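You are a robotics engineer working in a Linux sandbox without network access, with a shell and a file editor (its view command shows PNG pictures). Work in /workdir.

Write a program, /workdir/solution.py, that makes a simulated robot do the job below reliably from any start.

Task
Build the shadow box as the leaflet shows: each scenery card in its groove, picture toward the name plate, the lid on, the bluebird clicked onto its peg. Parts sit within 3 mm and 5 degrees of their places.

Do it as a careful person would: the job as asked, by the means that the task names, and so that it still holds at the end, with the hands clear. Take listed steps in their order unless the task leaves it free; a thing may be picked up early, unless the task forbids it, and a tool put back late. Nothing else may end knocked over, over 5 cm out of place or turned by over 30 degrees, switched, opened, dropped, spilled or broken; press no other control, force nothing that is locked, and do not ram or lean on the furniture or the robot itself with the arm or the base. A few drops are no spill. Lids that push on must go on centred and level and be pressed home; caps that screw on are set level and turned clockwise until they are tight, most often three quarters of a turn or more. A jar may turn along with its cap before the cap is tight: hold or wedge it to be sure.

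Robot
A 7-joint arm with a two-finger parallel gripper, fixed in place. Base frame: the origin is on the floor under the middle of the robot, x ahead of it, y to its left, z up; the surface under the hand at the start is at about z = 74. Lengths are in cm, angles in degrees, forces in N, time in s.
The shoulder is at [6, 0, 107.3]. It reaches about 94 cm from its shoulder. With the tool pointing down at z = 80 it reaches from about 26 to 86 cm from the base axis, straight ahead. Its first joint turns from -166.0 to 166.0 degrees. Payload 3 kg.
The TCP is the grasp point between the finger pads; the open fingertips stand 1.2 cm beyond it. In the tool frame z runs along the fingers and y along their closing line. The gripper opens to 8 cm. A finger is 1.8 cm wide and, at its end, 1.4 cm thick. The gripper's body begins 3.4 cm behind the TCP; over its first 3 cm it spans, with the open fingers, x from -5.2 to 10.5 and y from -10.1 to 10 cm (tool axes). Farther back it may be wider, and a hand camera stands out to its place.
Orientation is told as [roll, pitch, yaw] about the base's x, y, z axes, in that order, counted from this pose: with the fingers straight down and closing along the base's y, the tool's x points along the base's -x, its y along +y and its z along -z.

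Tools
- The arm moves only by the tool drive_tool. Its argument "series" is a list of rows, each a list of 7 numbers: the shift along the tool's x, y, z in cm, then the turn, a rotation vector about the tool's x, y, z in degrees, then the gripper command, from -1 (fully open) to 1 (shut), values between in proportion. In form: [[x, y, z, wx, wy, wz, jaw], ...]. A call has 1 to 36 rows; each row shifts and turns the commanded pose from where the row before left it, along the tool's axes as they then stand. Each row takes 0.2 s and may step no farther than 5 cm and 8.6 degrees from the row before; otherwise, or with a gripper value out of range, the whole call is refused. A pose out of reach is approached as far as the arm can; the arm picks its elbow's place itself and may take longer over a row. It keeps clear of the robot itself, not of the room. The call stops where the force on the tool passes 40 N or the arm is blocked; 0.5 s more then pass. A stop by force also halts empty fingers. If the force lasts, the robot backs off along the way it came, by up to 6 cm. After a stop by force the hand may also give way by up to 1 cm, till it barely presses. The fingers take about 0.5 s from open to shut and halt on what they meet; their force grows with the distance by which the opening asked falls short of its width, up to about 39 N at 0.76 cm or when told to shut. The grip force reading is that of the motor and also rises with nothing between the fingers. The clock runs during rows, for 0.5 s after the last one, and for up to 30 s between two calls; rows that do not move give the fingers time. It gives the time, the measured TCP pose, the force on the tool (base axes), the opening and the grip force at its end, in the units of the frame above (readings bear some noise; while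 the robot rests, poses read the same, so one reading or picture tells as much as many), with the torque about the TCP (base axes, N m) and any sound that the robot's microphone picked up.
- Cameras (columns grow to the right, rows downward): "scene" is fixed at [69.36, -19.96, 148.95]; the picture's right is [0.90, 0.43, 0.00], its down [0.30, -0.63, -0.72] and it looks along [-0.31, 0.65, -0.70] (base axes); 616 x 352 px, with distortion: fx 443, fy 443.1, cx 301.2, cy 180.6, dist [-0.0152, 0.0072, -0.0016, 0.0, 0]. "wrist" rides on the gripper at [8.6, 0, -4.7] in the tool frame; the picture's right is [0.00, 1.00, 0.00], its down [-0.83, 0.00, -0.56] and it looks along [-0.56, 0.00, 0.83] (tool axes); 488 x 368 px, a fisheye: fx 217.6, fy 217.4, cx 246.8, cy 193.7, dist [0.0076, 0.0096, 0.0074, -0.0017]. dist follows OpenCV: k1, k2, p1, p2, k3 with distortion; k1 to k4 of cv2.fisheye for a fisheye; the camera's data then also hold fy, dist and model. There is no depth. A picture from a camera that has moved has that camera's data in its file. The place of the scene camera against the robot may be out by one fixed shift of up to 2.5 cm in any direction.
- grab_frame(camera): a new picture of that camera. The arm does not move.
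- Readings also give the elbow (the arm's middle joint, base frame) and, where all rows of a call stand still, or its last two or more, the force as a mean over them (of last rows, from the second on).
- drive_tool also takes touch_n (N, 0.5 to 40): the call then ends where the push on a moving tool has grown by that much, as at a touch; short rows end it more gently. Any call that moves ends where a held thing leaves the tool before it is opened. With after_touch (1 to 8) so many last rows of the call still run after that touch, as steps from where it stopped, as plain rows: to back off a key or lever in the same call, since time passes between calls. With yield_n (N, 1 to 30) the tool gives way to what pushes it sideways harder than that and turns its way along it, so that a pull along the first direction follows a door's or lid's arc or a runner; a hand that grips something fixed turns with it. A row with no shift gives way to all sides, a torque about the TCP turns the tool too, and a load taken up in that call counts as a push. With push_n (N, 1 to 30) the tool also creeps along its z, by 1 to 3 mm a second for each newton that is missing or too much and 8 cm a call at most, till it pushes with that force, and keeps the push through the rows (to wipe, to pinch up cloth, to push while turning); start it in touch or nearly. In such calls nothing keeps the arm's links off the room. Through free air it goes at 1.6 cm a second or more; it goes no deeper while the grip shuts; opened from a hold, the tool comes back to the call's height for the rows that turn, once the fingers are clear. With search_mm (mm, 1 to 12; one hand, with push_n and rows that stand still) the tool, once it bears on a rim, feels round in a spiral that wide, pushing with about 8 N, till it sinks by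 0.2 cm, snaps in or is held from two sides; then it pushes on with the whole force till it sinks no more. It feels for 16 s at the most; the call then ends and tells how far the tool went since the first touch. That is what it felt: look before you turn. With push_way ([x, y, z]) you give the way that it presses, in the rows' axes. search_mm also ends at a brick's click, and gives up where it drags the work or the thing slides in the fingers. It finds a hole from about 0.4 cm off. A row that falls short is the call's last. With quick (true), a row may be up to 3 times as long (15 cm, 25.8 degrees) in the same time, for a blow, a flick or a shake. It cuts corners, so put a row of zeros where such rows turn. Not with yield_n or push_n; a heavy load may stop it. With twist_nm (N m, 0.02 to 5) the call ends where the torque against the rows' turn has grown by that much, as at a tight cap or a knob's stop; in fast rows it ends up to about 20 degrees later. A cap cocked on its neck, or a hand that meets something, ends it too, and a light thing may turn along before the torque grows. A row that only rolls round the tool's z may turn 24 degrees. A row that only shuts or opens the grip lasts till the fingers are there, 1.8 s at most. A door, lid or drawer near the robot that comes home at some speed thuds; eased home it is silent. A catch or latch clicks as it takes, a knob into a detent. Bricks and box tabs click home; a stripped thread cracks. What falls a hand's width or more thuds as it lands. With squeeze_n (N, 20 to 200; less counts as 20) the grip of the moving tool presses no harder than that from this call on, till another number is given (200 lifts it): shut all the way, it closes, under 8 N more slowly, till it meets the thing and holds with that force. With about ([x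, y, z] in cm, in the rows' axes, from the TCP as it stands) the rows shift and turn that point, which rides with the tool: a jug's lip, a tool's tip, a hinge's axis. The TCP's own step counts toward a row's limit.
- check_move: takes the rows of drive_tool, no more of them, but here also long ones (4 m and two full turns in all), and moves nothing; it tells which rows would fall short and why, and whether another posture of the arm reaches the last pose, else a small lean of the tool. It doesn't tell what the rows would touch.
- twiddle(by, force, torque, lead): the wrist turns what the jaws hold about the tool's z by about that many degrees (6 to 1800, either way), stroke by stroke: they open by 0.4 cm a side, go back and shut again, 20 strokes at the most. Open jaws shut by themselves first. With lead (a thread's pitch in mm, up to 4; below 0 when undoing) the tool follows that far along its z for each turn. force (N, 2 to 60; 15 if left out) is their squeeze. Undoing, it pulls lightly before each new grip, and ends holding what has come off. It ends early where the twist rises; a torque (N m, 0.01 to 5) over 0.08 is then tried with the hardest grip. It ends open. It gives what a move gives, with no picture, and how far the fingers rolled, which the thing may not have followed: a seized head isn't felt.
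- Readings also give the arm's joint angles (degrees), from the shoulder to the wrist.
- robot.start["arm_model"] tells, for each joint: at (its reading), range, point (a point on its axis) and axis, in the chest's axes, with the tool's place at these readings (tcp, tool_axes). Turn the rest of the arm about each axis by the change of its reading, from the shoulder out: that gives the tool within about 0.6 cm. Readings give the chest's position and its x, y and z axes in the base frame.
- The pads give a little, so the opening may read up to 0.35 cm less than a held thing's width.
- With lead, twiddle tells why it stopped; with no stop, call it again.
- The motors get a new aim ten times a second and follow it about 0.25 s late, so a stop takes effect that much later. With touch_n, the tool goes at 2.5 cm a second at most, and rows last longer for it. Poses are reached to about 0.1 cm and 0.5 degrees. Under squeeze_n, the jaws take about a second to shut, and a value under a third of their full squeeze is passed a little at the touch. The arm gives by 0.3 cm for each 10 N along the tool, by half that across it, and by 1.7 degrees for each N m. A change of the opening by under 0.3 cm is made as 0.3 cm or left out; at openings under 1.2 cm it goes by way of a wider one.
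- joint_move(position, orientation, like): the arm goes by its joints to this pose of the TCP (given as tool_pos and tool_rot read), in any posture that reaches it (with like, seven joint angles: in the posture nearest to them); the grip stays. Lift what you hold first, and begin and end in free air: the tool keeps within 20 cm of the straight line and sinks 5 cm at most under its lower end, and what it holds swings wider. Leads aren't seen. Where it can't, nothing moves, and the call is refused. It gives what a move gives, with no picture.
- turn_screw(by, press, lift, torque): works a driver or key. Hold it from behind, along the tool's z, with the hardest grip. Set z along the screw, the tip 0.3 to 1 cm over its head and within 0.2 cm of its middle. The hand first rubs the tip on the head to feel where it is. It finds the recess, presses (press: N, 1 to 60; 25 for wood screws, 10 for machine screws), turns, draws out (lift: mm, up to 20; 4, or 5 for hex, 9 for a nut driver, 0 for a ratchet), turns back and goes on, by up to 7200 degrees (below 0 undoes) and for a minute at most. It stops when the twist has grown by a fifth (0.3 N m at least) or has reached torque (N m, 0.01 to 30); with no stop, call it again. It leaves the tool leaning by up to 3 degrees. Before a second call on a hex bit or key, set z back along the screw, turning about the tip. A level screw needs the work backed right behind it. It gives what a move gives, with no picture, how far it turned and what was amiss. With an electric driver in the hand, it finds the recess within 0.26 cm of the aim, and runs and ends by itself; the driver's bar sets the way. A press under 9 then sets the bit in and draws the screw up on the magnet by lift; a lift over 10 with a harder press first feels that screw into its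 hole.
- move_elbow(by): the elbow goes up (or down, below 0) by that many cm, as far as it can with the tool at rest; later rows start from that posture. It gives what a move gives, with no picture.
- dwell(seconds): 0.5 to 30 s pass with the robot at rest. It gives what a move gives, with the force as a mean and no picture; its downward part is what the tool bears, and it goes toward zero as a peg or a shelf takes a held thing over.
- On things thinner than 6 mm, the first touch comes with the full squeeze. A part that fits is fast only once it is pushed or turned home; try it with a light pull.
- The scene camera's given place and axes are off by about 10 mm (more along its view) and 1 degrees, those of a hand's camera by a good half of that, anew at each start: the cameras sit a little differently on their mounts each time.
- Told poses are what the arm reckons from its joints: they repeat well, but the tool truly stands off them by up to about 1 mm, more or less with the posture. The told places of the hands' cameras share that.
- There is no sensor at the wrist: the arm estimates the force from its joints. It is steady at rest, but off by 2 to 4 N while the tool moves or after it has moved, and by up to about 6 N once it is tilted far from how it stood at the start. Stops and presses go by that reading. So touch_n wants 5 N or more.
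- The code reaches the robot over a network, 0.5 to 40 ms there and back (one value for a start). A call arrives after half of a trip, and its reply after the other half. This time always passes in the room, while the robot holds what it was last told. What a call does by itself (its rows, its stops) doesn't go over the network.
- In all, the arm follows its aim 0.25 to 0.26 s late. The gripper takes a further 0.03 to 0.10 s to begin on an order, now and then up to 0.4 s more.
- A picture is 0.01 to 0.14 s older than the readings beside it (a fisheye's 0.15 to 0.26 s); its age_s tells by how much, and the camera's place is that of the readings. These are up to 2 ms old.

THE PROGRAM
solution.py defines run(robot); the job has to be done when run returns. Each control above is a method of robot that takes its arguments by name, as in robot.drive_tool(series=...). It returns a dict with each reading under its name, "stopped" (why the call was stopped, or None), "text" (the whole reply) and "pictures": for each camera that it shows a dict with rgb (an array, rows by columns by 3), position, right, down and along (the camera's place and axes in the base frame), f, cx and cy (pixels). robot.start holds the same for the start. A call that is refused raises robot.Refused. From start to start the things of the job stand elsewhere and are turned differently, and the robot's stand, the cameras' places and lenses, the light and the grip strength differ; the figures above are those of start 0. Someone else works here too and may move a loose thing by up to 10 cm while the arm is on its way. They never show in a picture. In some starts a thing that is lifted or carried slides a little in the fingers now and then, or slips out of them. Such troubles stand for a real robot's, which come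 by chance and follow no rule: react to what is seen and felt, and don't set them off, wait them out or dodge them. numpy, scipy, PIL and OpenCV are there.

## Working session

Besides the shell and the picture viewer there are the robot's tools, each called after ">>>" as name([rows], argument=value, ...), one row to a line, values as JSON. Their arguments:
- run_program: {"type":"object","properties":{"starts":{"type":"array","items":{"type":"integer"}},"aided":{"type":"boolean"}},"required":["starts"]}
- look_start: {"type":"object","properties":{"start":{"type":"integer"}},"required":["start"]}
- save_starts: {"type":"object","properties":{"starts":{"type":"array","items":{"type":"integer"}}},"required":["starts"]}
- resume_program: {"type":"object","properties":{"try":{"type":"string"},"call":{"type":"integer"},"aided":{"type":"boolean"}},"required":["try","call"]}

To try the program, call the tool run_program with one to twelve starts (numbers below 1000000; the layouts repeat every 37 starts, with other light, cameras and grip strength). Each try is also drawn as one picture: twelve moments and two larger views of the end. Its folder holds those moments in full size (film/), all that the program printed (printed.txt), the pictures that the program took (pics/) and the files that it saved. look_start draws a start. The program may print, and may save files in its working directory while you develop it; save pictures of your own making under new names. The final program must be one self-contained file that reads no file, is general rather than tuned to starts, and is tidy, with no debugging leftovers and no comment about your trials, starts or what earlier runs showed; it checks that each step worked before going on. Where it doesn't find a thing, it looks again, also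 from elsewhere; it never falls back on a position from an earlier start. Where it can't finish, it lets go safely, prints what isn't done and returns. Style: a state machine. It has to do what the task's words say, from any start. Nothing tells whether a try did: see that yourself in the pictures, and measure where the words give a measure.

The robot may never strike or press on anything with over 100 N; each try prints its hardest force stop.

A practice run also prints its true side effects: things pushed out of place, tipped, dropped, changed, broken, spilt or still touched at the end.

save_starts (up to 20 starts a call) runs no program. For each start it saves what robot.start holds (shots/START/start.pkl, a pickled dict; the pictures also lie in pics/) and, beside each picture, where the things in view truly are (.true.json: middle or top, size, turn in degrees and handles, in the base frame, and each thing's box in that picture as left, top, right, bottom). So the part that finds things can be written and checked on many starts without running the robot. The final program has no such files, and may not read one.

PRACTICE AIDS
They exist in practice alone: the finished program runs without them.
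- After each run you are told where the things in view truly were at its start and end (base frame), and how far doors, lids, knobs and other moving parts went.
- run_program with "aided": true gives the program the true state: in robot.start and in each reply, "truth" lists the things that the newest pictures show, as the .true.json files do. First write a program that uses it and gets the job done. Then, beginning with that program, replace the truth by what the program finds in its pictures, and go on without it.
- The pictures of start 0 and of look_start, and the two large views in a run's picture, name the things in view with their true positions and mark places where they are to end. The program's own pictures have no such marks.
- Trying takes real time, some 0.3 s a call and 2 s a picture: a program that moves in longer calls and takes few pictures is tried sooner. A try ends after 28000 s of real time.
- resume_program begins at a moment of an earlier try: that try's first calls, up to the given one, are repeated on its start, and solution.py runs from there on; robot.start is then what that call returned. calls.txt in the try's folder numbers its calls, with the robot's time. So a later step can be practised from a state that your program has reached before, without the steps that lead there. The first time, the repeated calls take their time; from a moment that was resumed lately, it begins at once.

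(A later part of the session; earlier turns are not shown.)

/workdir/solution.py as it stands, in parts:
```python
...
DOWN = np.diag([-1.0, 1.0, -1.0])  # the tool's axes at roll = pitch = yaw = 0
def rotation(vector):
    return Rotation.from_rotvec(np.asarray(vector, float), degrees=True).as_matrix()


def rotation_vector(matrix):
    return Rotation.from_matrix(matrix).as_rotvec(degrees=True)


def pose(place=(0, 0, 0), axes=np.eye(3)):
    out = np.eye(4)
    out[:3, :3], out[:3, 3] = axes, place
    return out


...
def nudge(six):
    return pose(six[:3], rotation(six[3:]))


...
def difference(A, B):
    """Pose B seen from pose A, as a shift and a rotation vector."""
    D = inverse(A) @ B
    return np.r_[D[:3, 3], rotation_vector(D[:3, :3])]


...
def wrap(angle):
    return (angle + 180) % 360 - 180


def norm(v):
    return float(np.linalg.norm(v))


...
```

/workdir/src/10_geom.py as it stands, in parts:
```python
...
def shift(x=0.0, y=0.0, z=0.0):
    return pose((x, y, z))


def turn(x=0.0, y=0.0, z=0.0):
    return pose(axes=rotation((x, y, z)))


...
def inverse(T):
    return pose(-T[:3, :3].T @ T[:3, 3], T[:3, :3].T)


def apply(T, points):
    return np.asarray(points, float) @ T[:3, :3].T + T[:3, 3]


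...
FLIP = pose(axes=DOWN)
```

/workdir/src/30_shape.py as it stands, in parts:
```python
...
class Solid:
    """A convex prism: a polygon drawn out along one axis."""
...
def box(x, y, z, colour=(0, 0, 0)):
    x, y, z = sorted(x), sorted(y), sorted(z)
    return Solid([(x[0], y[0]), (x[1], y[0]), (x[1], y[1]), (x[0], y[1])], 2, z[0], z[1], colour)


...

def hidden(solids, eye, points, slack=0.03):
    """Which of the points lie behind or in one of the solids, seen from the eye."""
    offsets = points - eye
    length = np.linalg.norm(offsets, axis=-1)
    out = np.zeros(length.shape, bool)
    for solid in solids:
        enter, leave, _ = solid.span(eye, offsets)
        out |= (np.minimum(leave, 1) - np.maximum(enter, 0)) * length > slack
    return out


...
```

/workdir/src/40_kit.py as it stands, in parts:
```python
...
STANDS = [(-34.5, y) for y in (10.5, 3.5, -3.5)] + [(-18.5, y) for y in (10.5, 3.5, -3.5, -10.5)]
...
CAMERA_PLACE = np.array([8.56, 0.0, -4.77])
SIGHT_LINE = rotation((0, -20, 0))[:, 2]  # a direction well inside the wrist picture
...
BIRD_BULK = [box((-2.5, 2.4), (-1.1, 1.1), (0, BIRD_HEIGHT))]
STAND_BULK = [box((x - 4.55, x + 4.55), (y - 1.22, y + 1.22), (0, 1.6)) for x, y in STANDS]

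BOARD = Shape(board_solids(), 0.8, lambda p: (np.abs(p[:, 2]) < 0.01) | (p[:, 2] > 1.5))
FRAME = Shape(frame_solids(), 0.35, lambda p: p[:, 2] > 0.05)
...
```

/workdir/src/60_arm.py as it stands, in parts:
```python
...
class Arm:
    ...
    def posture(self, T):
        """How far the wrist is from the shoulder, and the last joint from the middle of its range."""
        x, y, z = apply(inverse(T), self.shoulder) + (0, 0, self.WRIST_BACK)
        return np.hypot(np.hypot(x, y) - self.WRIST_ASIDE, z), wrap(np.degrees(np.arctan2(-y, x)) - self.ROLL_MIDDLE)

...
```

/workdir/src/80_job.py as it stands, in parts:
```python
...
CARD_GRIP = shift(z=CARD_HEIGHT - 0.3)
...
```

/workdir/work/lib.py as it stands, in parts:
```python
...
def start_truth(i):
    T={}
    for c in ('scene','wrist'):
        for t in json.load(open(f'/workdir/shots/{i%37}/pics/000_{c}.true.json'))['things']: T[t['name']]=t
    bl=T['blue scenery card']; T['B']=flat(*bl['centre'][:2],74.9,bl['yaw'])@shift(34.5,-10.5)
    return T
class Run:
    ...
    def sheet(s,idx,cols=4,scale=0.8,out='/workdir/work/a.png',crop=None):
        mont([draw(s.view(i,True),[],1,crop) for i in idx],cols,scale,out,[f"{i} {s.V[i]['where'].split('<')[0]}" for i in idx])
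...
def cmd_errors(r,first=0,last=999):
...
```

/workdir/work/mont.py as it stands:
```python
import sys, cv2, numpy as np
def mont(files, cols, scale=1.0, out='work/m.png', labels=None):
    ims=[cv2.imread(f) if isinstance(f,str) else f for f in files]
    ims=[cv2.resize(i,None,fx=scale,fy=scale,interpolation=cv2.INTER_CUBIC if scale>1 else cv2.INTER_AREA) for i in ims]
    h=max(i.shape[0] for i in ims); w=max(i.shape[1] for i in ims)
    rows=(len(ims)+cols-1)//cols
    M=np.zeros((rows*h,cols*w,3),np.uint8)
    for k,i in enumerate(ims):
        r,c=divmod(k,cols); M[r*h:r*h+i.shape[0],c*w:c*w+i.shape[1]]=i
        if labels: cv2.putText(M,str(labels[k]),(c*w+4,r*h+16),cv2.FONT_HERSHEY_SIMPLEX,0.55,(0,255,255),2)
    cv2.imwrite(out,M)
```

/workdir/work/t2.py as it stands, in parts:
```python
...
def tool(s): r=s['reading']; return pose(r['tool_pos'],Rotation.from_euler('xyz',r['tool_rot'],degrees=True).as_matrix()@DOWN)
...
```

```bash
cd /workdir; sed -n '/pick_lid/,$p' runs/012_start35/printed.txt | cut -c1-330 | head -120
```

```text
#21 50s pick_lid 25r  p[57.87, 18.08, 90.36] r[0.3, 0.6, 44.6] F[-2.1, -2.9, 0.1] w8.01 q7 -26.0  
  fit LID v[10] pick_lid at [57.85 18.18 74.97] yaw -45.21 lean 0.20 moved [-0.11  0.03  0.04  0.21 -0.26  0.1 ] score 0.95 n 549
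#23 52s pick_lid 6r  p[57.84, 18.21, 82.63] r[0.0, 0.2, 44.6] F[-0.2, -0.9, 0.0] w8.01 q7 -27.5  
  fit LID v[11] pick_lid at [57.84 18.19 74.98] yaw -45.19 lean 0.12 moved [-0.02  0.    0.01  0.04  0.15  0.02] score 0.88 n 502
#25 54s take<pick_lid 3r  p[57.83, 18.24, 80.62] r[-0.1, 0.2, 45.1] F[-1.0, -1.7, 1.2] w4.58 q7 -28.1  
#26 55s feel<take<pick_lid 6r {'touch_n': 6.0} p[57.91, 18.16, 77.63] r[0.0, 0.2, 45.1] F[-2.0, -1.5, 0.2] w4.58 q7 -28.4  
#27 57s grip<take<pick_lid 4r {'squeeze_n': 200} p[57.9, 18.15, 77.62] r[0.0, 0.2, 45.1] F[-2.7, -1.4, 0.3] w2.2 q7 -28.5  
#28 58s lift<pick_lid 5r  p[57.94, 18.16, 79.69] r[0.0, 0.2, 45.1] F[-0.8, -1.5, -0.6] w2.2 q7 -28.2  
#29 60s lift<pick_lid 8r  p[57.81, 18.13, 97.59] r[-0.1, 0.0, 45.1] F[0.0, -0.2, -2.3] w2.2 q7 -26.2  
#30 63s seat_lid 10r  p[42.71, 32.57, 96.5] r[-0.1, 0.0, 45.1] F[-0.3, 0.7, -0.2] w2.2 q7 -3.5  
  fit FRAME v[12] fit_frame<track_frame<seat_lid at [42.65 32.64 74.93] yaw -45.18 lean 0.10 moved [-0.   -0.   -0.    0.    0.   -0.01] score 0.87 n 1280
  fit LID v[12] seat_lid at [42.73 32.5  93.91] yaw -45.07 lean 0.17 moved [ 0.12 -0.01  0.02  0.03  0.01  0.17] score 0.76 n 371
#32 64s seat_lid 5r  p[42.65, 32.7, 90.92] r[0.2, 0.3, 45.1] F[-2.6, -1.0, -1.6] w2.2 q7 -2.8  
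  fit FRAME v[13] fit_frame<track_frame<seat_lid at [42.65 32.66 74.96] yaw -45.13 lean 0.02 moved [-0.   -0.   -0.   -0.01 -0.   -0.03] score 0.83 n 1225
  fit LID v[13] seat_lid at [42.66 32.65 88.32] yaw -44.98 lean 0.35 moved [-0.01 -0.01  0.01 -0.01 -0.01  0.08] score 0.77 n 373
#34 68s feel<seat_lid 13r {'touch_n': 6.0} p[42.71, 32.75, 88.54] r[0.1, 0.3, 45.1] F[-2.4, -0.6, -0.6] w2.2 q7 -1.9 stopped in row 13: the force on the tool changed by as much as was asked; the commanded pose now lies on the row's line, as far along as the tool got 
   lid [ 0.01  0.08  0.07 -0.2   0.13  0.19]
#35 70s seat_lid 10r {'push_n': 20} p[42.72, 32.75, 88.52] r[0.1, 0.1, 45.1] F[-5.6, -5.6, 19.5] w2.2 q7 -1.9  
   lid [0.02 0.09 0.05 0.   0.13 0.19] time_s: 70.4
tool_pos: [42.72, 32.75, 88.52]
tool_rot: [0.1, 0.1, 45.1]
contact_force: [-5.6, -5.6, 19.5]
mean force: [-5.37, -5.03, 18.01]
moment: [0.0, -0.3, 0.11]
width: 2.2
grasp_force: 25.3
joint angles: [33.9, 8.9, 7.6, 138.9, -2.0, 32.4, -1.9]
elbow: [16.1, 8.11, 137.29]
joints allow a turn about the tool's z of: [120.0, -250.0]
chest position: [-0.05, -0.03, 107.3]
chest axes: [[1.0, 0.0, 0.0004], [0.0, 1.0, 0.0003], [-0.0004, -0.0003, 1.0]]
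#36 72s rise<seat_lid 3r  p[42.73, 32.78, 88.46] r[0.0, -0.1, 45.0] F[-1.8, -3.3, 8.4] w2.2 q7 -1.7  
#37 73s grip<let_go<seat_lid 4r {'squeeze_n': 200} p[42.73, 32.78, 88.46] r[0.0, -0.1, 45.0] F[-3.0, -2.3, -0.7] w4.2 q7 -1.7  
#38 75s rise<seat_lid 5r  p[42.67, 32.79, 97.05] r[0.3, 0.3, 45.0] F[-1.5, -0.6, 0.6] w4.2 q7 -3.8  
  fit LID v[14] seat_lid at [42.77 32.65 85.88] yaw -45.17 lean 0.20 moved [ 0.09  0.09  0.03 -0.03 -0.2  -0.04] score 0.89 n 497
#40 82s look_at_bird<find_bird 31r  p[64.46, -3.39, 90.99] r[-0.1, -0.2, -47.4] F[-1.7, 0.5, -0.8] w8.01 q7 41.4  
#42 88s look_at_bird<find_bird 32r  p[62.47, -1.41, 90.88] r[0.2, -0.1, 132.6] F[-1.9, -2.0, 0.3] w8.01 q7 -133.5  
  fit BIRD v[15, 16] fit_bird<look_at_bird<find_bird at [62.29 -0.06 76.2 ] yaw 41.22 lean 99.15 moved [ 0.    0.   -0.   -0.03  0.07  0.26] score 0.81 n 639
  fit BIRD v[15, 16] fit_bird<look_at_bird<find_bird at [62.29 -0.06 76.2 ] yaw 41.21 lean 99.17 moved [ 0.   -0.01  0.   -0.13  0.01 -0.06] score 0.80 n 639
  fit BIRD v[15, 16] fit_bird<look_at_bird<find_bird at [62.29 -0.06 76.2 ] yaw 41.20 lean 99.18 moved [-0.   -0.   -0.   -0.16  0.02 -0.12] score 0.81 n 639
  fit BIRD v[15, 16] fit_bird<look_at_bird<find_bird at [66.38 -0.57 76.18] yaw 125.34 lean 98.05 moved [-0.19 -0.17 -0.03 -4.72  4.46 -0.01] score 0.39 n 612
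   pinch [[ 0.58 -0.75 -0.31 64.25]
 [-0.66 -0.66  0.35 -2.28]
 [-0.47 -0.   -0.88 76.61]
 [ 0.    0.    0.    1.  ]] (np.float64(57.91970647700059), np.float64(-94.64243708925483)) 29.15904610664949
#44 check_move every row is in reach
every row is in reach
#45 93s pinch_bird 14r  p[64.24, -2.25, 81.59] r[-0.2, -28.0, 131.2] F[-0.4, -0.1, -1.1] w8.01 q7 -150.1  
  fit BIRD v[17] pinch_bird at [62.29 -0.01 76.19] yaw 40.67 lean 99.84 moved [ 0.03 -0.02 -0.04  0.65 -0.64 -0.55] score 0.87 n 278
#47 94s take<pinch_bird 3r  p[64.24, -2.24, 79.66] r[-0.2, -28.0, 131.2] F[0.0, -0.8, -0.5] w7.49 q7 -150.5  
#48 96s feel<take<pinch_bird 7r {'touch_n': 6.0} p[64.31, -2.23, 76.54] r[-0.2, -28.0, 131.2] F[0.3, -0.6, -2.5] w7.49 q7 -151.1  
#49 98s grip<take<pinch_bird 4r {'squeeze_n': 200} p[64.33, -2.23, 76.6] r[-0.2, -28.0, 131.2] F[0.4, -1.1, -2.7] w4.69 q7 -151.1  
#50 99s rise<pinch_bird 6r  p[64.25, -2.19, 80.55] r[-0.2, -28.0, 131.2] F[0.7, -0.6, -0.8] w4.69 q7 -149.9  
  fit BIRD v[18] pinch_bird at [62.26  0.06 80.23] yaw 42.40 lean 99.41 moved [ 0.11  0.07 -0.08  0.3   1.01 -0.92] score 0.79 n 238
   stand [[-0.02 -1.    0.   59.86]
 [-0.51  0.01 -0.86 -0.85]
 [ 0.86 -0.02 -0.51 77.93]
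 [ 0.    0.    0.    1.  ]] (np.float64(50.779011668975784), np.float64(-18.79906077427995)) 4.693420332009826
#52 check_move every row is in reach
every row is in reach
#53 106s stand_bird 32r  p[59.87, -0.82, 80.94] r[-2.3, 59.2, 87.4] F[-3.1, 1.2, 2.0] w4.69 q7 -28.2  
#55 109s feel<stand_bird 10r {'touch_n': 6.0} p[59.85, -0.86, 78.18] r[-2.3, 59.2, 87.5] F[-2.8, 1.7, 2.1] w4.69 q7 -26.3  
#56 110s grip<let_go<stand_bird 4r {'squeeze_n': 200} p[59.85, -0.85, 78.18] r[-2.4, 59.7, 87.4] F[-3.0, 1.9, 1.9] w7.49 q7 -26.2  
#57 112s rise<stand_bird 4r  p[59.82, -0.86, 83.2] r[-2.4, 59.7, 87.4] F[-3.1, -0.1, 1.5] w7.49 q7 -29.7  
#59 120s look_at_bird<find_bird 36r  p[60.85, -1.97, 89.78] r[0.3, 0.1, -46.4] F[-3.3, -1.7, -1.5] w8.01 q7 42.0  
#60 120s look_at_bird<find_bird 1r  p[60.84, -1.96, 89.8] r[0.3, 0.1, -46.4] F[-3.3, -1.7, -1.5] w8.01 q7 42.0  
#62 128s look_at_bird<find_bird 34r  p[58.94, 0.02, 89.85] r[0.1, -0.1, 134.0] F[-0.8, -0.5, -0.9] w8.01 q7 -133.7  
  fit BIRD v[21, 22] fit_bird<look_at_bird<find_bird at [59.89 -1.22 74.96] yaw -0.03 lean 0.89 moved [ 0.02  0.01  0.    0.19 -0.54  0.09] score 0.81 n 570
  fit BIRD v[21, 22] fit_bird<look_at_bird<find_bird at [59.89 -1.22 74.96] yaw -0.03 lean 0.91 moved [ 0.02  0.01 -0.    0.2  -0.53  0.04] score 0.81 n 570
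  fit BIRD v[21, 22] fit_bird<look_at_bird<find_bird at [59.88 -1.22 74.96] yaw -0.02 lean 0.90 moved [ 0.01  0.01 -0.    0.21 -0.4   0.05] score 0.81 n 570
  fit BIRD v[21, 22] fit_bird<look_at_bird<find_bird at [59.89 -1.22 74.96] yaw -0.03 lean 0.89 moved [ 0.02  0.    0.    0.14 -0.39 -0.26] score 0.81 n 570
#64 135s pick_bird 29r  p[59.79, -1.19, 82.49] r[0.2, 0.1, 0.1] F[-1.1, -1.4, -1.6] w8.01 q7 -3.3  
  fit BIRD v[23] pick_bird at [59.92 -1.21 74.95] yaw -0.11 lean 0.01 moved [ 0.04  0.01 -0.   -0.01  0.01 -0.08] score 0.76 n 187
#66 136s take<pick_bird 4r  p[59.85, -1.27, 80.42] r[0.2, 0.2, 0.1] F[0.2, -0.2, -3.5] w3.99 q7 -3.7  
#67 138s feel<take<pick_bird 6r {'touch_n': 6.0} p[59.93, -1.16, 77.45] r[0.2, 0.2, 0.1] F[-3.4, -0.2, -2.6] w3.99 q7 -3.8  
#68 140s grip<take<pick_bird 4r {'squeeze_n': 200} p[59.94, -1.19, 77.48] r[-0.1, 0.1, -0.3] F[-3.0, 0.5, -2.4] w1.4 q7 -3.1  
#69 141s lift<pick_bird 5r  p[59.97, -1.19, 79.51] r[-0.1, 0.1, -0.3] F[-2.1, -1.8, -2.6] w1.4 q7 -2.9  
#70 143s lift<pick_bird 8r  p[59.9, -1.2, 97.67] r[-0.1, 0.1, -0.3] F[-3.5, -0.2, -1.6] w1.4 q7 -1.2  
#71 148s peg_bird 20r  p[42.72, 32.6, 98.76] r[0.0, -0.2, -45.0] F[-1.1, -1.7, 0.6] w1.4 q7 85.6  
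  fit LID v[24] peg_bird at [42.76 32.65 85.87] yaw -45.21 lean 0.06 moved [-0.   -0.01 -0.01  0.03  0.26 -0.04] score 0.84 n 554
  fit BIRD v[24] peg_bird at [42.71 32.63 96.27] yaw -44.82 lean 1.18 moved [-0.08 -0.02  0.04 -0.12 -0.82  0.02] score 0.59 n 103
#73 149s peg_bird 5r  p[42.68, 32.73, 94.28] r[0.0, 0.5, -45.5] F[1.9, -0.9, -0.9] w1.4 q7 87.1  
  fit LID v[25] peg_bird at [42.74 32.67 85.92] yaw -45.07 lean 0.07 moved [-0.02  0.    0.05  0.05 -0.12  0.14] score 0.83 n 498
  fit BIRD v[25] peg_bird at [42.6  32.81 91.86] yaw -45.50 lean 0.31 moved [-0.13 -0.02  0.06 -0.15 -0.63 -0.19] score 0.50 n 110
#75 153s feel<peg_bird 15r {'touch_n': 6.0} p[42.73, 32.69, 91.9] r[-0.1, 0.4, -45.5] F[-1.4, -1.2, -0.1] w1.4 q7 88.4 stopped in row 15: the force on the tool changed by as much as was asked; the commanded pose now lies on the row's line, as far along as the tool got [('heard', 'snap')]
   bird [ 0.04 -0.01 -0.05 -0.    0.3   0.18]
#76 170s peg_bird 10r {'push_n': 27, 'search_mm': 3} p[42.42, 32.36, 91.83] r[0.3, 0.2, -46.3] F[4.5, 3.8, 7.0] w1.4 q7 89.3  
   bird [ 0.02 -0.46  0.02 -0.4   0.1   0.98] time_s: 170.2
tool_pos: [42.42, 32.36, 91.83]
tool_rot: [0.3, 0.2, -46.3]
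contact_force: [4.5, 3.8, 7.0]
mean force: [-1.48, 0.01, 7.53]
moment: [-0.12, -0.02, 0.1]
width: 1.4
grasp_force: 24.1
joint angles: [21.4, 3.8, 20.1, 139.6, -1.9, 36.5, 89.3]
elbow: [14.1, 6.2, 138.3]
joints allow a turn about the tool's z of: [30.0, -300.0]
the tool went since the first touch: [-0.34, -0.34, -0.03]
chest position: [-0.01, 0.01, 107.3]
chest axes: [[1.0, 0.0, 0.0], [0.0, 1.0, -0.0001], [0.0, 0.0001, 1.0]]
#77 171s rise<peg_bird 3r  p[42.26, 32.29, 91.9] r[0.0, 0.4, -46.2] F[2.0, 1.6, 0.2] w1.4 q7 88.8  
#78 173s grip<let_go<peg_bird 4r {'squeeze_n': 200} p[42.24, 32.24, 91.97] r[0.0, 0.4, -45.7] F[-0.9, -0.7, 1.0] w3.99 q7 88.2  
#79 174s rise<peg_bird 5r  p[42.25, 32.25, 99.96] r[0.0, 0.4, -45.7] F[-0.7, 0.4, -1.4] w3.99 q7 85.0  
cpu 11 s, calls 80, views 27
```

View /workdir/runs/012_start35/film.png

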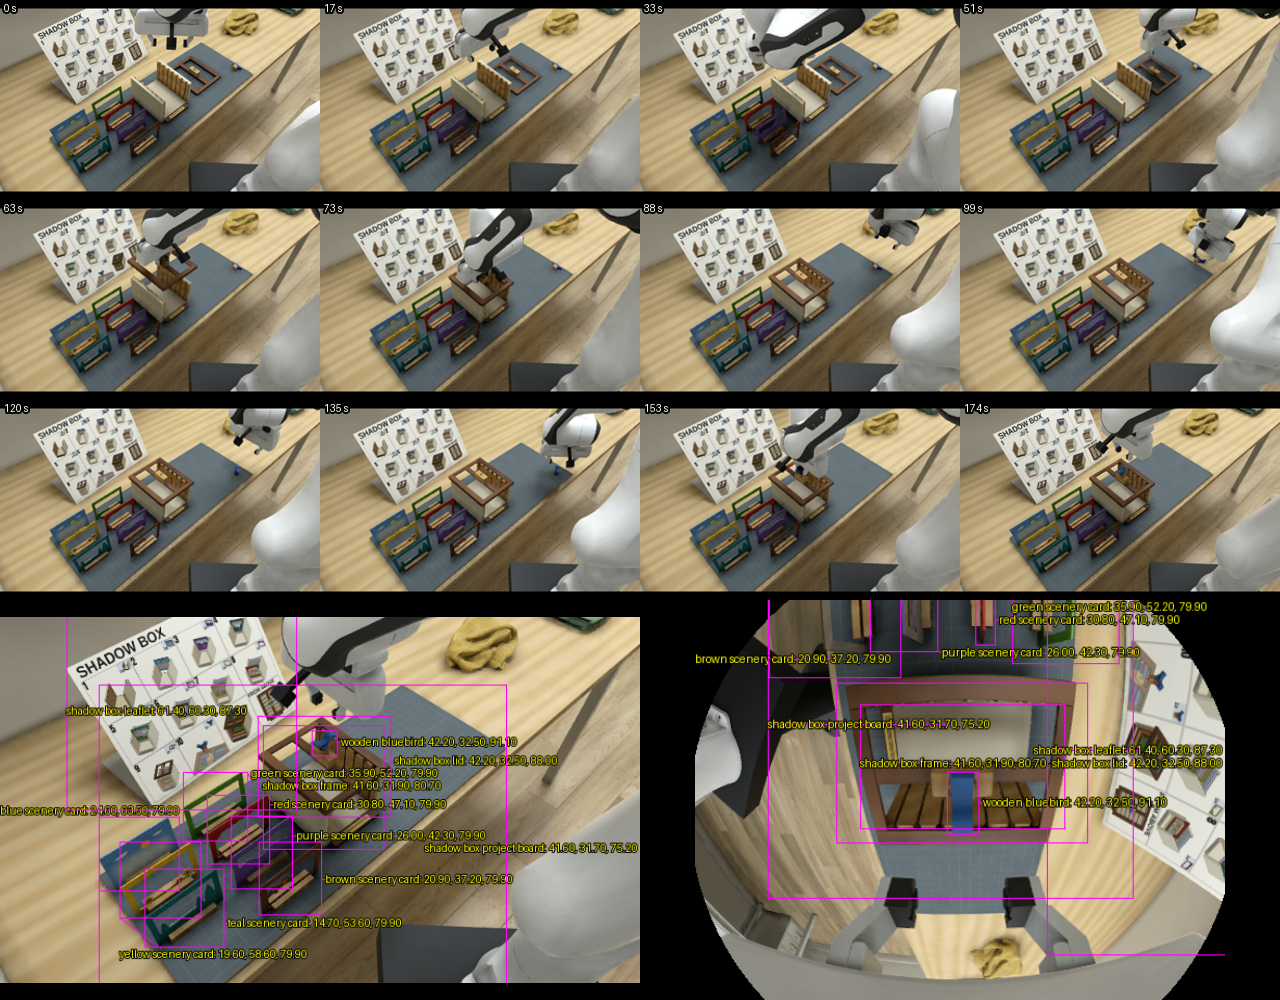

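```bash
cd /workdir
cat > work/t8.py <<'E'
from lib import *
class A(Arm):
    def __init__(s): s.shoulder=np.array([6,0,107.3])
a=A()
for i in range(37):
    B=start_truth(i)['B']; out=[]
    for (x,y) in [(-34.5,10.5),(-34.5,3.5),(-18.5,10.5)]:
        card=B@shift(x,y); near=np.sign(apply(inverse(card),a.shoulder)); row=[]
        for tip,off,lean in ((0,0,0),(1.5,0,0),(0,4.5,20),(0,5.2,32),(1.5,5.2,32),(1.5,5.6,35)):
            g=shift(x=near[0]*off)@CARD_GRIP@turn(y=near[0]*lean)@FLIP
            row.append(a.posture(card@turn(x=-near[1]*tip)@g)[0])
        out.append(np.round(row,1))
    if out[0][0]>69.5: print(i,*out, round(a.posture(B@shift(-34.5,10.5)@shift(x=5.2)@CARD_GRIP@turn(y=32)@FLIP)[1]))
E
cd work; python3 t8.py; grep -n "pick_card" ../runs/010_start13/printed.txt | cut -c1-260; python3 -c "
from lib import *
r=Run('010_start13'); cmd_errors(r,20,40)"
```

```text
1 [72.4 71.8 66.8 65.1 64.5 64.1] [66.7 66.1 60.6 58.9 58.3 57.8] [64.7 63.9 60.9 60.1 59.4 59.2] 153
2 [71.3 70.6 65.5 63.7 63.2 62.7] [65.6 65.  59.4 57.5 57.  56.5] [63.3 62.6 59.4 58.5 57.8 57.7] 154
3 [72.4 71.7 67.6 66.3 65.7 65.4] [66.3 65.7 61.2 59.7 59.1 58.8] [66.  65.2 63.3 62.8 62.1 62.1] 148
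4 [71.3 70.7 65.3 63.5 62.9 62.4] [65.8 65.2 59.3 57.4 56.8 56.3] [62.9 62.2 58.8 57.8 57.1 56.9] 155
5 [72.5 71.8 67.8 66.5 65.8 65.5] [66.4 65.8 61.3 59.9 59.3 59. ] [66.1 65.4 63.5 63.  62.3 62.3] 148
8 [74.9 74.3 68.5 66.6 66.  65.5] [69.6 69.  62.7 60.6 60.1 59.6] [66.  65.3 61.3 60.  59.4 59.1] 158
9 [75.6 75.  68.7 66.6 66.  65.5] [70.5 69.9 63.1 60.9 60.4 59.8] [65.9 65.2 60.6 59.1 58.5 58.1] 161
10 [77.5 76.8 72.9 71.6 71.  70.7] [71.4 70.7 66.5 65.1 64.5 64.1] [71.3 70.6 68.7 68.2 67.5 67.5] 148
11 [76.5 75.8 72.3 71.2 70.6 70.3] [70.2 69.5 65.7 64.5 63.9 63.6] [70.9 70.2 68.8 68.5 67.9 67.8] 146
13 [78.  77.3 72.7 71.1 70.5 70.1] [72.1 71.4 66.4 64.7 64.2 63.8] [70.7 70.  67.3 66.5 65.9 65.7] 152
16 [74.1 73.5 68.2 66.4 65.8 65.4] [68.5 67.9 62.2 60.3 59.7 59.2] [65.9 65.2 61.8 60.8 60.1 59.9] 155
21 [74.  73.3 68.7 67.2 66.6 66.2] [68.1 67.5 62.5 60.8 60.2 59.8] [66.8 66.1 63.5 62.8 62.1 62. ] 151
22 [70.  69.3 65.6 64.4 63.8 63.5] [63.9 63.2 59.  57.8 57.1 56.8] [64.1 63.3 61.8 61.6 60.9 60.9] 146
23 [75.7 75.  71.8 70.8 70.1 69.9] [69.4 68.7 65.2 64.1 63.4 63.2] [70.5 69.8 68.7 68.6 67.9 67.9] 144
24 [71.2 70.5 65.3 63.5 62.9 62.5] [65.6 65.  59.2 57.3 56.8 56.3] [63.  62.3 59.  58.1 57.4 57.2] 155
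26 [73.1 72.5 66.4 64.3 63.8 63.2] [68.  67.4 60.7 58.5 58.  57.5] [63.6 63.  58.5 57.1 56.5 56.2] 160
27 [74.9 74.2 69.4 67.8 67.2 66.8] [69.1 68.5 63.2 61.5 60.9 60.5] [67.4 66.7 63.9 63.  62.4 62.2] 152
29 [74.6 73.9 71.4 70.6 69.9 69.8] [68.1 67.4 64.6 63.7 63.1 62.9] [70.4 69.6 69.3 69.4 68.7 68.8] 141
31 [73.8 73.1 69.8 68.7 68.1 67.8] [67.5 66.8 63.1 62.  61.4 61.1] [68.5 67.7 66.6 66.4 65.7 65.7] 145
32 [71.  70.3 66.3 65.  64.4 64.1] [64.9 64.3 59.8 58.4 57.8 57.5] [64.6 63.9 62.1 61.7 61.  60.9] 148
33 [74.3 73.7 68.7 67.  66.4 66. ] [68.6 68.  62.5 60.8 60.2 59.7] [66.6 65.9 62.9 62.  61.3 61.1] 153
36 [70.9 70.3 65.4 63.8 63.2 62.8] [65.2 64.6 59.2 57.5 56.9 56.5] [63.3 62.6 59.8 59.  58.3 58.2] 152
34:#21 53s pick_card 34r  p[24.69, 76.7, 92.6] r[-0.1, 30.0, -44.5] F[-0.9, 0.9, 1.1] w8.01 q7 99.2  
35:#23 54s pick_card 4r  p[27.42, 79.51, 91.48] r[-0.1, 30.0, -44.5] F[-0.8, 1.2, 0.3] w8.01 q7 101.1  
36:  fit blue v[10, 11] pick_card at [26.08 84.42 74.86] yaw -44.75 lean 0.05 moved [ 0.08  0.01  0.04  0.05 -0.   -0.16] score 0.86 n 419
37:#25 56s take<pick_card 5r  p[28.81, 80.73, 87.58] r[3.4, 29.9, -43.1] F[-2.4, 0.4, 0.6] w2.42 q7 99.4  
38:#26 58s feel<take<pick_card 7r {'touch_n': 6.0} p[28.92, 81.0, 84.56] r[3.4, 29.9, -43.0] F[-1.6, 2.1, 1.2] w2.42 q7 98.9  
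39:#27 60s grip<take<pick_card 4r {'squeeze_n': 200} p[28.92, 80.99, 84.56] r[3.1, 29.9, -43.1] F[-0.7, 4.3, 1.2] w0.21 q7 99.1  
40:#29 61s lift<pick_card 5r  p[28.79, 80.8, 86.45] r[2.8, 29.9, -43.1] F[-3.3, -0.4, -1.4] w0.21 q7 99.5  
41:#30 63s lift<pick_card 6r  p[28.29, 80.4, 99.14] r[3.4, 29.9, -43.0] F[-1.0, 0.8, 0.2] w0.21 q7 104.0  
21 pick_card              move [ -9.08   2.71  18.45  -5.24  33.19 121.89] err [ 0.03  0.02 -0.    0.11 -0.04 -0.07] [65.1 47.4  9.8 74.4 26.8 48.3 99.2]
23 pick_card              move [-0.54  3.92  0.92 -0.01 -0.02  0.14] err [ 0.04  0.02  0.06  0.12 -0.02 -0.21] [ 65.3  57.6   8.8  57.9  24.6  54.8 101.1]
25 take<pick_card         move [-2.06  1.89  3.37 -2.73 -0.05 -1.24] err [ 0.04 -0.02  0.    0.04 -0.02 -0.19] [65.6 64.2  8.6 52.2 23.9 51.4 99.4]
26 feel<take<pick_card    move [-1.48  0.08  2.65  0.    0.    0.  ] err [ 0.1   0.02  0.03  0.09 -0.02 -0.28] [65.9 68.7  8.7 48.2 23.7 50.9 98.9]
27 grip<take<pick_card    move [0. 0. 0. 0. 0. 0.] err [ 0.1   0.01  0.03  0.34 -0.02 -0.19] [65.9 69.   8.7 47.7 23.6 51.5 99.1]
29 lift<pick_card         move [ 1.   -0.01 -1.73  0.    0.    0.  ] err [ 0.01 -0.11  0.09  0.64 -0.02 -0.19] [65.7 66.2  8.7 49.9 23.6 52.2 99.5]
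30 lift<pick_card         move [  6.31  -0.13 -10.96   0.     0.     0.  ] err [ 0.11  0.02  0.08  0.09 -0.02 -0.28] [ 65.5  54.3   8.2  53.4  22.6  59.2 104. ]
32 regrip_card            move [ -46.39    0.95  -26.75   69.27    4.54 -118.06] err [  0.05   0.14  -0.04 -59.71  -3.65 101.04] [ 26.8  67.    4.   24.6  22.5 103.8  56.1]
33 regrip_card            move [ -5.83  -0.15  10.13  22.19   0.28 -37.13] err [  5.79   0.16 -10.22 -80.57  -4.09 138.43] [ 26.8  66.    4.   26.5  22.3 103.2  55.4]
```

```bash
cd /workdir; cp -r src work/src_v1; cat > src/60_arm.py <<'E'


# ---------------------------------------------------------------- the arm


class Setback(Exception):
    """A step did not work as it should."""


class Arm:
    """Moves of the tool. Each is planned from the measured pose, which takes out steady errors."""

    WRIST_BACK, WRIST_ASIDE, STRETCH = 20.7, 8.8, 71.2
    ROLL_MIDDLE, ROLL_PLAY = -45.0, 163.0

    def __init__(self, robot):
        self.robot = robot
        self.sounds, self.from_camera = [], []
        self.note(robot.start)
        self.jaw = float(np.clip(1 - self.width / 4, -1, 1))
        self.shoulder = np.add(robot.start["chest position"], robot.start["arm_model"]["point"][0])

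    def note(self, reading):
        turned = Rotation.from_euler("xyz", reading["tool_rot"], degrees=True).as_matrix()
        self.reading, self.tool, self.width = reading, pose(reading["tool_pos"], turned @ DOWN), reading["width"]
        self.sounds.append(str(reading.get("heard", "")))

    def steady(self, camera):
        """The told pose of the wrist camera bears less noise than the tool's own reading."""
        self.from_camera.append(difference(camera, self.tool))
        self.tool = camera @ nudge(np.mean(self.from_camera, axis=0))

    # ---- reach

    def azimuth(self, point):
        return np.degrees(np.arctan2(point[1] - self.shoulder[1], point[0] - self.shoulder[0]))

    def stretch(self, T):
        """How far the wrist is from the shoulder at this pose of the tool."""
        x, y, z = apply(inverse(T), self.shoulder) + (0, 0, self.WRIST_BACK)
        return np.hypot(np.hypot(x, y) - self.WRIST_ASIDE, z)

    def roll(self, T):
        """About how far the last joint is from the middle of its range at this pose."""
        x, y, _ = apply(inverse(T), self.shoulder)
        return wrap(np.degrees(np.arctan2(-y, x)) - self.ROLL_MIDDLE)

    def reaches(self, *poses):
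        return all(self.stretch(T) < self.STRETCH and abs(self.roll(T)) < self.ROLL_PLAY for T in poses)

    def manages(self, poses):
        """Asks the robot whether it can follow these poses from where it is."""
        rows = self.rows_through(poses[::-(len(poses) // 36 + 1)][::-1])
        return "every row is in reach" in self.robot.check_move(series=rows)["text"]

    # ---- paths

    def axes_at(self, point, spin, tilt):
        """Tool axes by their spin and their tilt from straight down, as the shoulder faces the point."""
        return rotation((0, 0, self.azimuth(point))) @ rotation(tilt) @ rotation((0, 0, -spin)) @ DOWN

    def spin_and_tilt(self, T):
        """The reverse of axes_at; of the spins a full turn apart, the one that the last joint allows."""
        local = rotation((0, 0, -self.azimuth(T[:3, 3]))) @ T[:3, :3] @ DOWN
        _, _, z, w = Rotation.from_matrix(local).as_quat()
        joint = self.reading["joint angles"][6] if T is self.tool else self.ROLL_MIDDLE + self.roll(T)
        spin = joint + wrap(-2 * np.degrees(np.arctan2(z, w)) - joint)
        return np.r_[spin, rotation_vector(local @ rotation((0, 0, spin)))]

    def route(self, start, target, clearance, hull):
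        """Up until the hull's points (in tool axes) are over the clearance, across, and down to the target."""
        first, last = (np.r_[T[:3, 3], self.spin_and_tilt(T)] for T in (start, target))
        count = int(max(norm((last - first)[:3]) / 3.5, norm((last - first)[3:]) / 7)) + 2
        across = [pose(s[:3], self.axes_at(s[:3], s[3], s[4:])) for s in np.linspace(first, last, count)]
        level = clearance - min((hull @ T[2, :3]).min() for T in across)
        for T, height in zip(across, np.linspace(max(first[2], level), max(last[2], level), count)):
            T[2, 3] = height
        return self.lines(start, [*across, target])

    @staticmethod
    def lines(start, targets, step=3.8, swing=8.2):
        """Poses a row apart on the straight lines from the start through the targets."""
        poses = [start]
        for target in targets:
            begin = poses[-1]
            way, spin = target[:3, 3] - begin[:3, 3], difference(begin, target)[3:]
            count = int(np.ceil(max(norm(way) / step, norm(spin) / swing) - 1e-6))
            poses += [pose(begin[:3, 3] + way * t / count, begin[:3, :3] @ rotation(spin * t / count))
                      for t in range(1, count + 1)]
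        return poses[1:] or [start]

    def slid(self, target, point=(0, 0, 0)):
        """The present orientation, placed so that a point (in tool axes) is where the target would put it."""
        return pose(apply(target, point) - apply(self.tool, point)) @ self.tool

    def gaze(self, point, distance, spin=0.0, sideways=0.0, outward=0.0):
        """A tool pose in reach from which the wrist camera sees the point."""
        for more in range(0, 45, 5):
            axes = self.axes_at(point, spin, (sideways, -outward - more, 0))
            T = pose(point - axes @ (CAMERA_PLACE + distance * SIGHT_LINE), axes)
            if self.stretch(T) < self.STRETCH - 2.5:
                break
        return T

    # ---- moves

    def still(self, count):
        return [[0.0] * 6 + [self.jaw]] * count

    def rows_through(self, poses):
        return [[*map(float, difference(a, b)), self.jaw] for a, b in zip([self.tool, *poses], poses)]

    def drive(self, rows, **options):
        """Sends the rows; tells whether a touch that was asked for ended them."""
        for first in range(0, len(rows), 36):
            self.note(self.robot.drive_tool(series=rows[first:first + 36], **options))
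            stopped = self.reading["stopped"]
            if stopped and "as much as was asked" in stopped:
                return True
            if stopped or "out of reach" in self.reading["text"]:
                raise Setback(stopped or "a pose is out of reach")
        return False

    def follow(self, poses):
        self.drive(self.rows_through(poses) + self.still(2))
        miss = difference(poses[-1], self.tool)
        if norm(miss[:3]) > 1.5 or norm(miss[3:]) > 4:
            raise Setback("the arm fell short of its aim")

    def move(self, *targets, step=3.8):
        self.follow(self.lines(self.tool, targets, step))

    def rise(self, height):
        """Gently for the first stretch, where the fingers or their load are still among things."""
        gentle = self.lines(self.tool, [shift(z=min(height, 2)) @ self.tool], 0.7)
        self.follow(gentle + self.lines(gentle[-1], [shift(z=height) @ self.tool], 2.5))

    def feel(self, *targets, force=8.0, step=0.5):
        """Goes straight to the targets unless something is in the way; tells whether something is.

        The force is only an estimate, so a touch counts when it comes twice at one place.
        """
        before = None
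        for _ in range(4):
            if not self.drive(self.rows_through(self.lines(self.tool, targets, step)), touch_n=force):
                return False
            if before is not None and norm(difference(before, self.tool)[:3]) < 0.25:
                break
            before, targets = self.tool, targets[-1:]
        return True

    def press(self, force):
        """Presses straight down with about this force."""
        below = shift(z=-0.8 - 0.04 * force) @ self.tool
        self.drive(self.rows_through(self.lines(self.tool, [below], 0.12)), touch_n=force)

    def seek(self, millimetres):
        """Feels round for the opening under the load, and eases off again."""
        down = [float(v) for v in -self.tool[2, :3]]
        self.note(self.robot.drive_tool(series=self.still(10), push_n=9, search_mm=millimetres, push_way=down))
        self.drive(self.rows_through([shift(z=0.25) @ self.tool]) + self.still(2))

    def grip(self, opening):
        self.jaw = float(1 - opening / 4)
        self.drive(self.still(5))
E
python3 - <<'E'
p='/workdir/src/40_kit.py'; s=open(p).read()
s=s.replace('''STAND_BULK = [box((x - 4.55, x + 4.55), (y - 1.22, y + 1.22), (0, 1.6)) for x, y in STANDS]
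''','''STAND_BULK = [box((x - 4.55, x + 4.55), (y - 1.22, y + 1.22), (0, 1.6)) for x, y in STANDS]
LEAFLET_ZONE = [Solid([(19, -1), (38, 26), (50, 26), (50, -1)], 0, -36, 36)]  # behind the board
''')
open(p,'w').write(s)
p='/workdir/src/30_shape.py'; s=open(p).read()
s=s.replace('''def hidden(solids''','''def corners_of(solids):
    return np.vstack([solid.corners for solid in solids])


def hidden(solids''',1)
open(p,'w').write(s)
E
grep -n "look(" runs/012_start35/solution.py | head -0; python3 -c "
import sys; sys.path.insert(0,'work')
from lib import *
r=Run('012_start35'); n=len(r.V); print(n)
r.sheet([10,12,13,14,15,17,18,19,20,23,25,26],4,0.95)
"
```

```text
27
```

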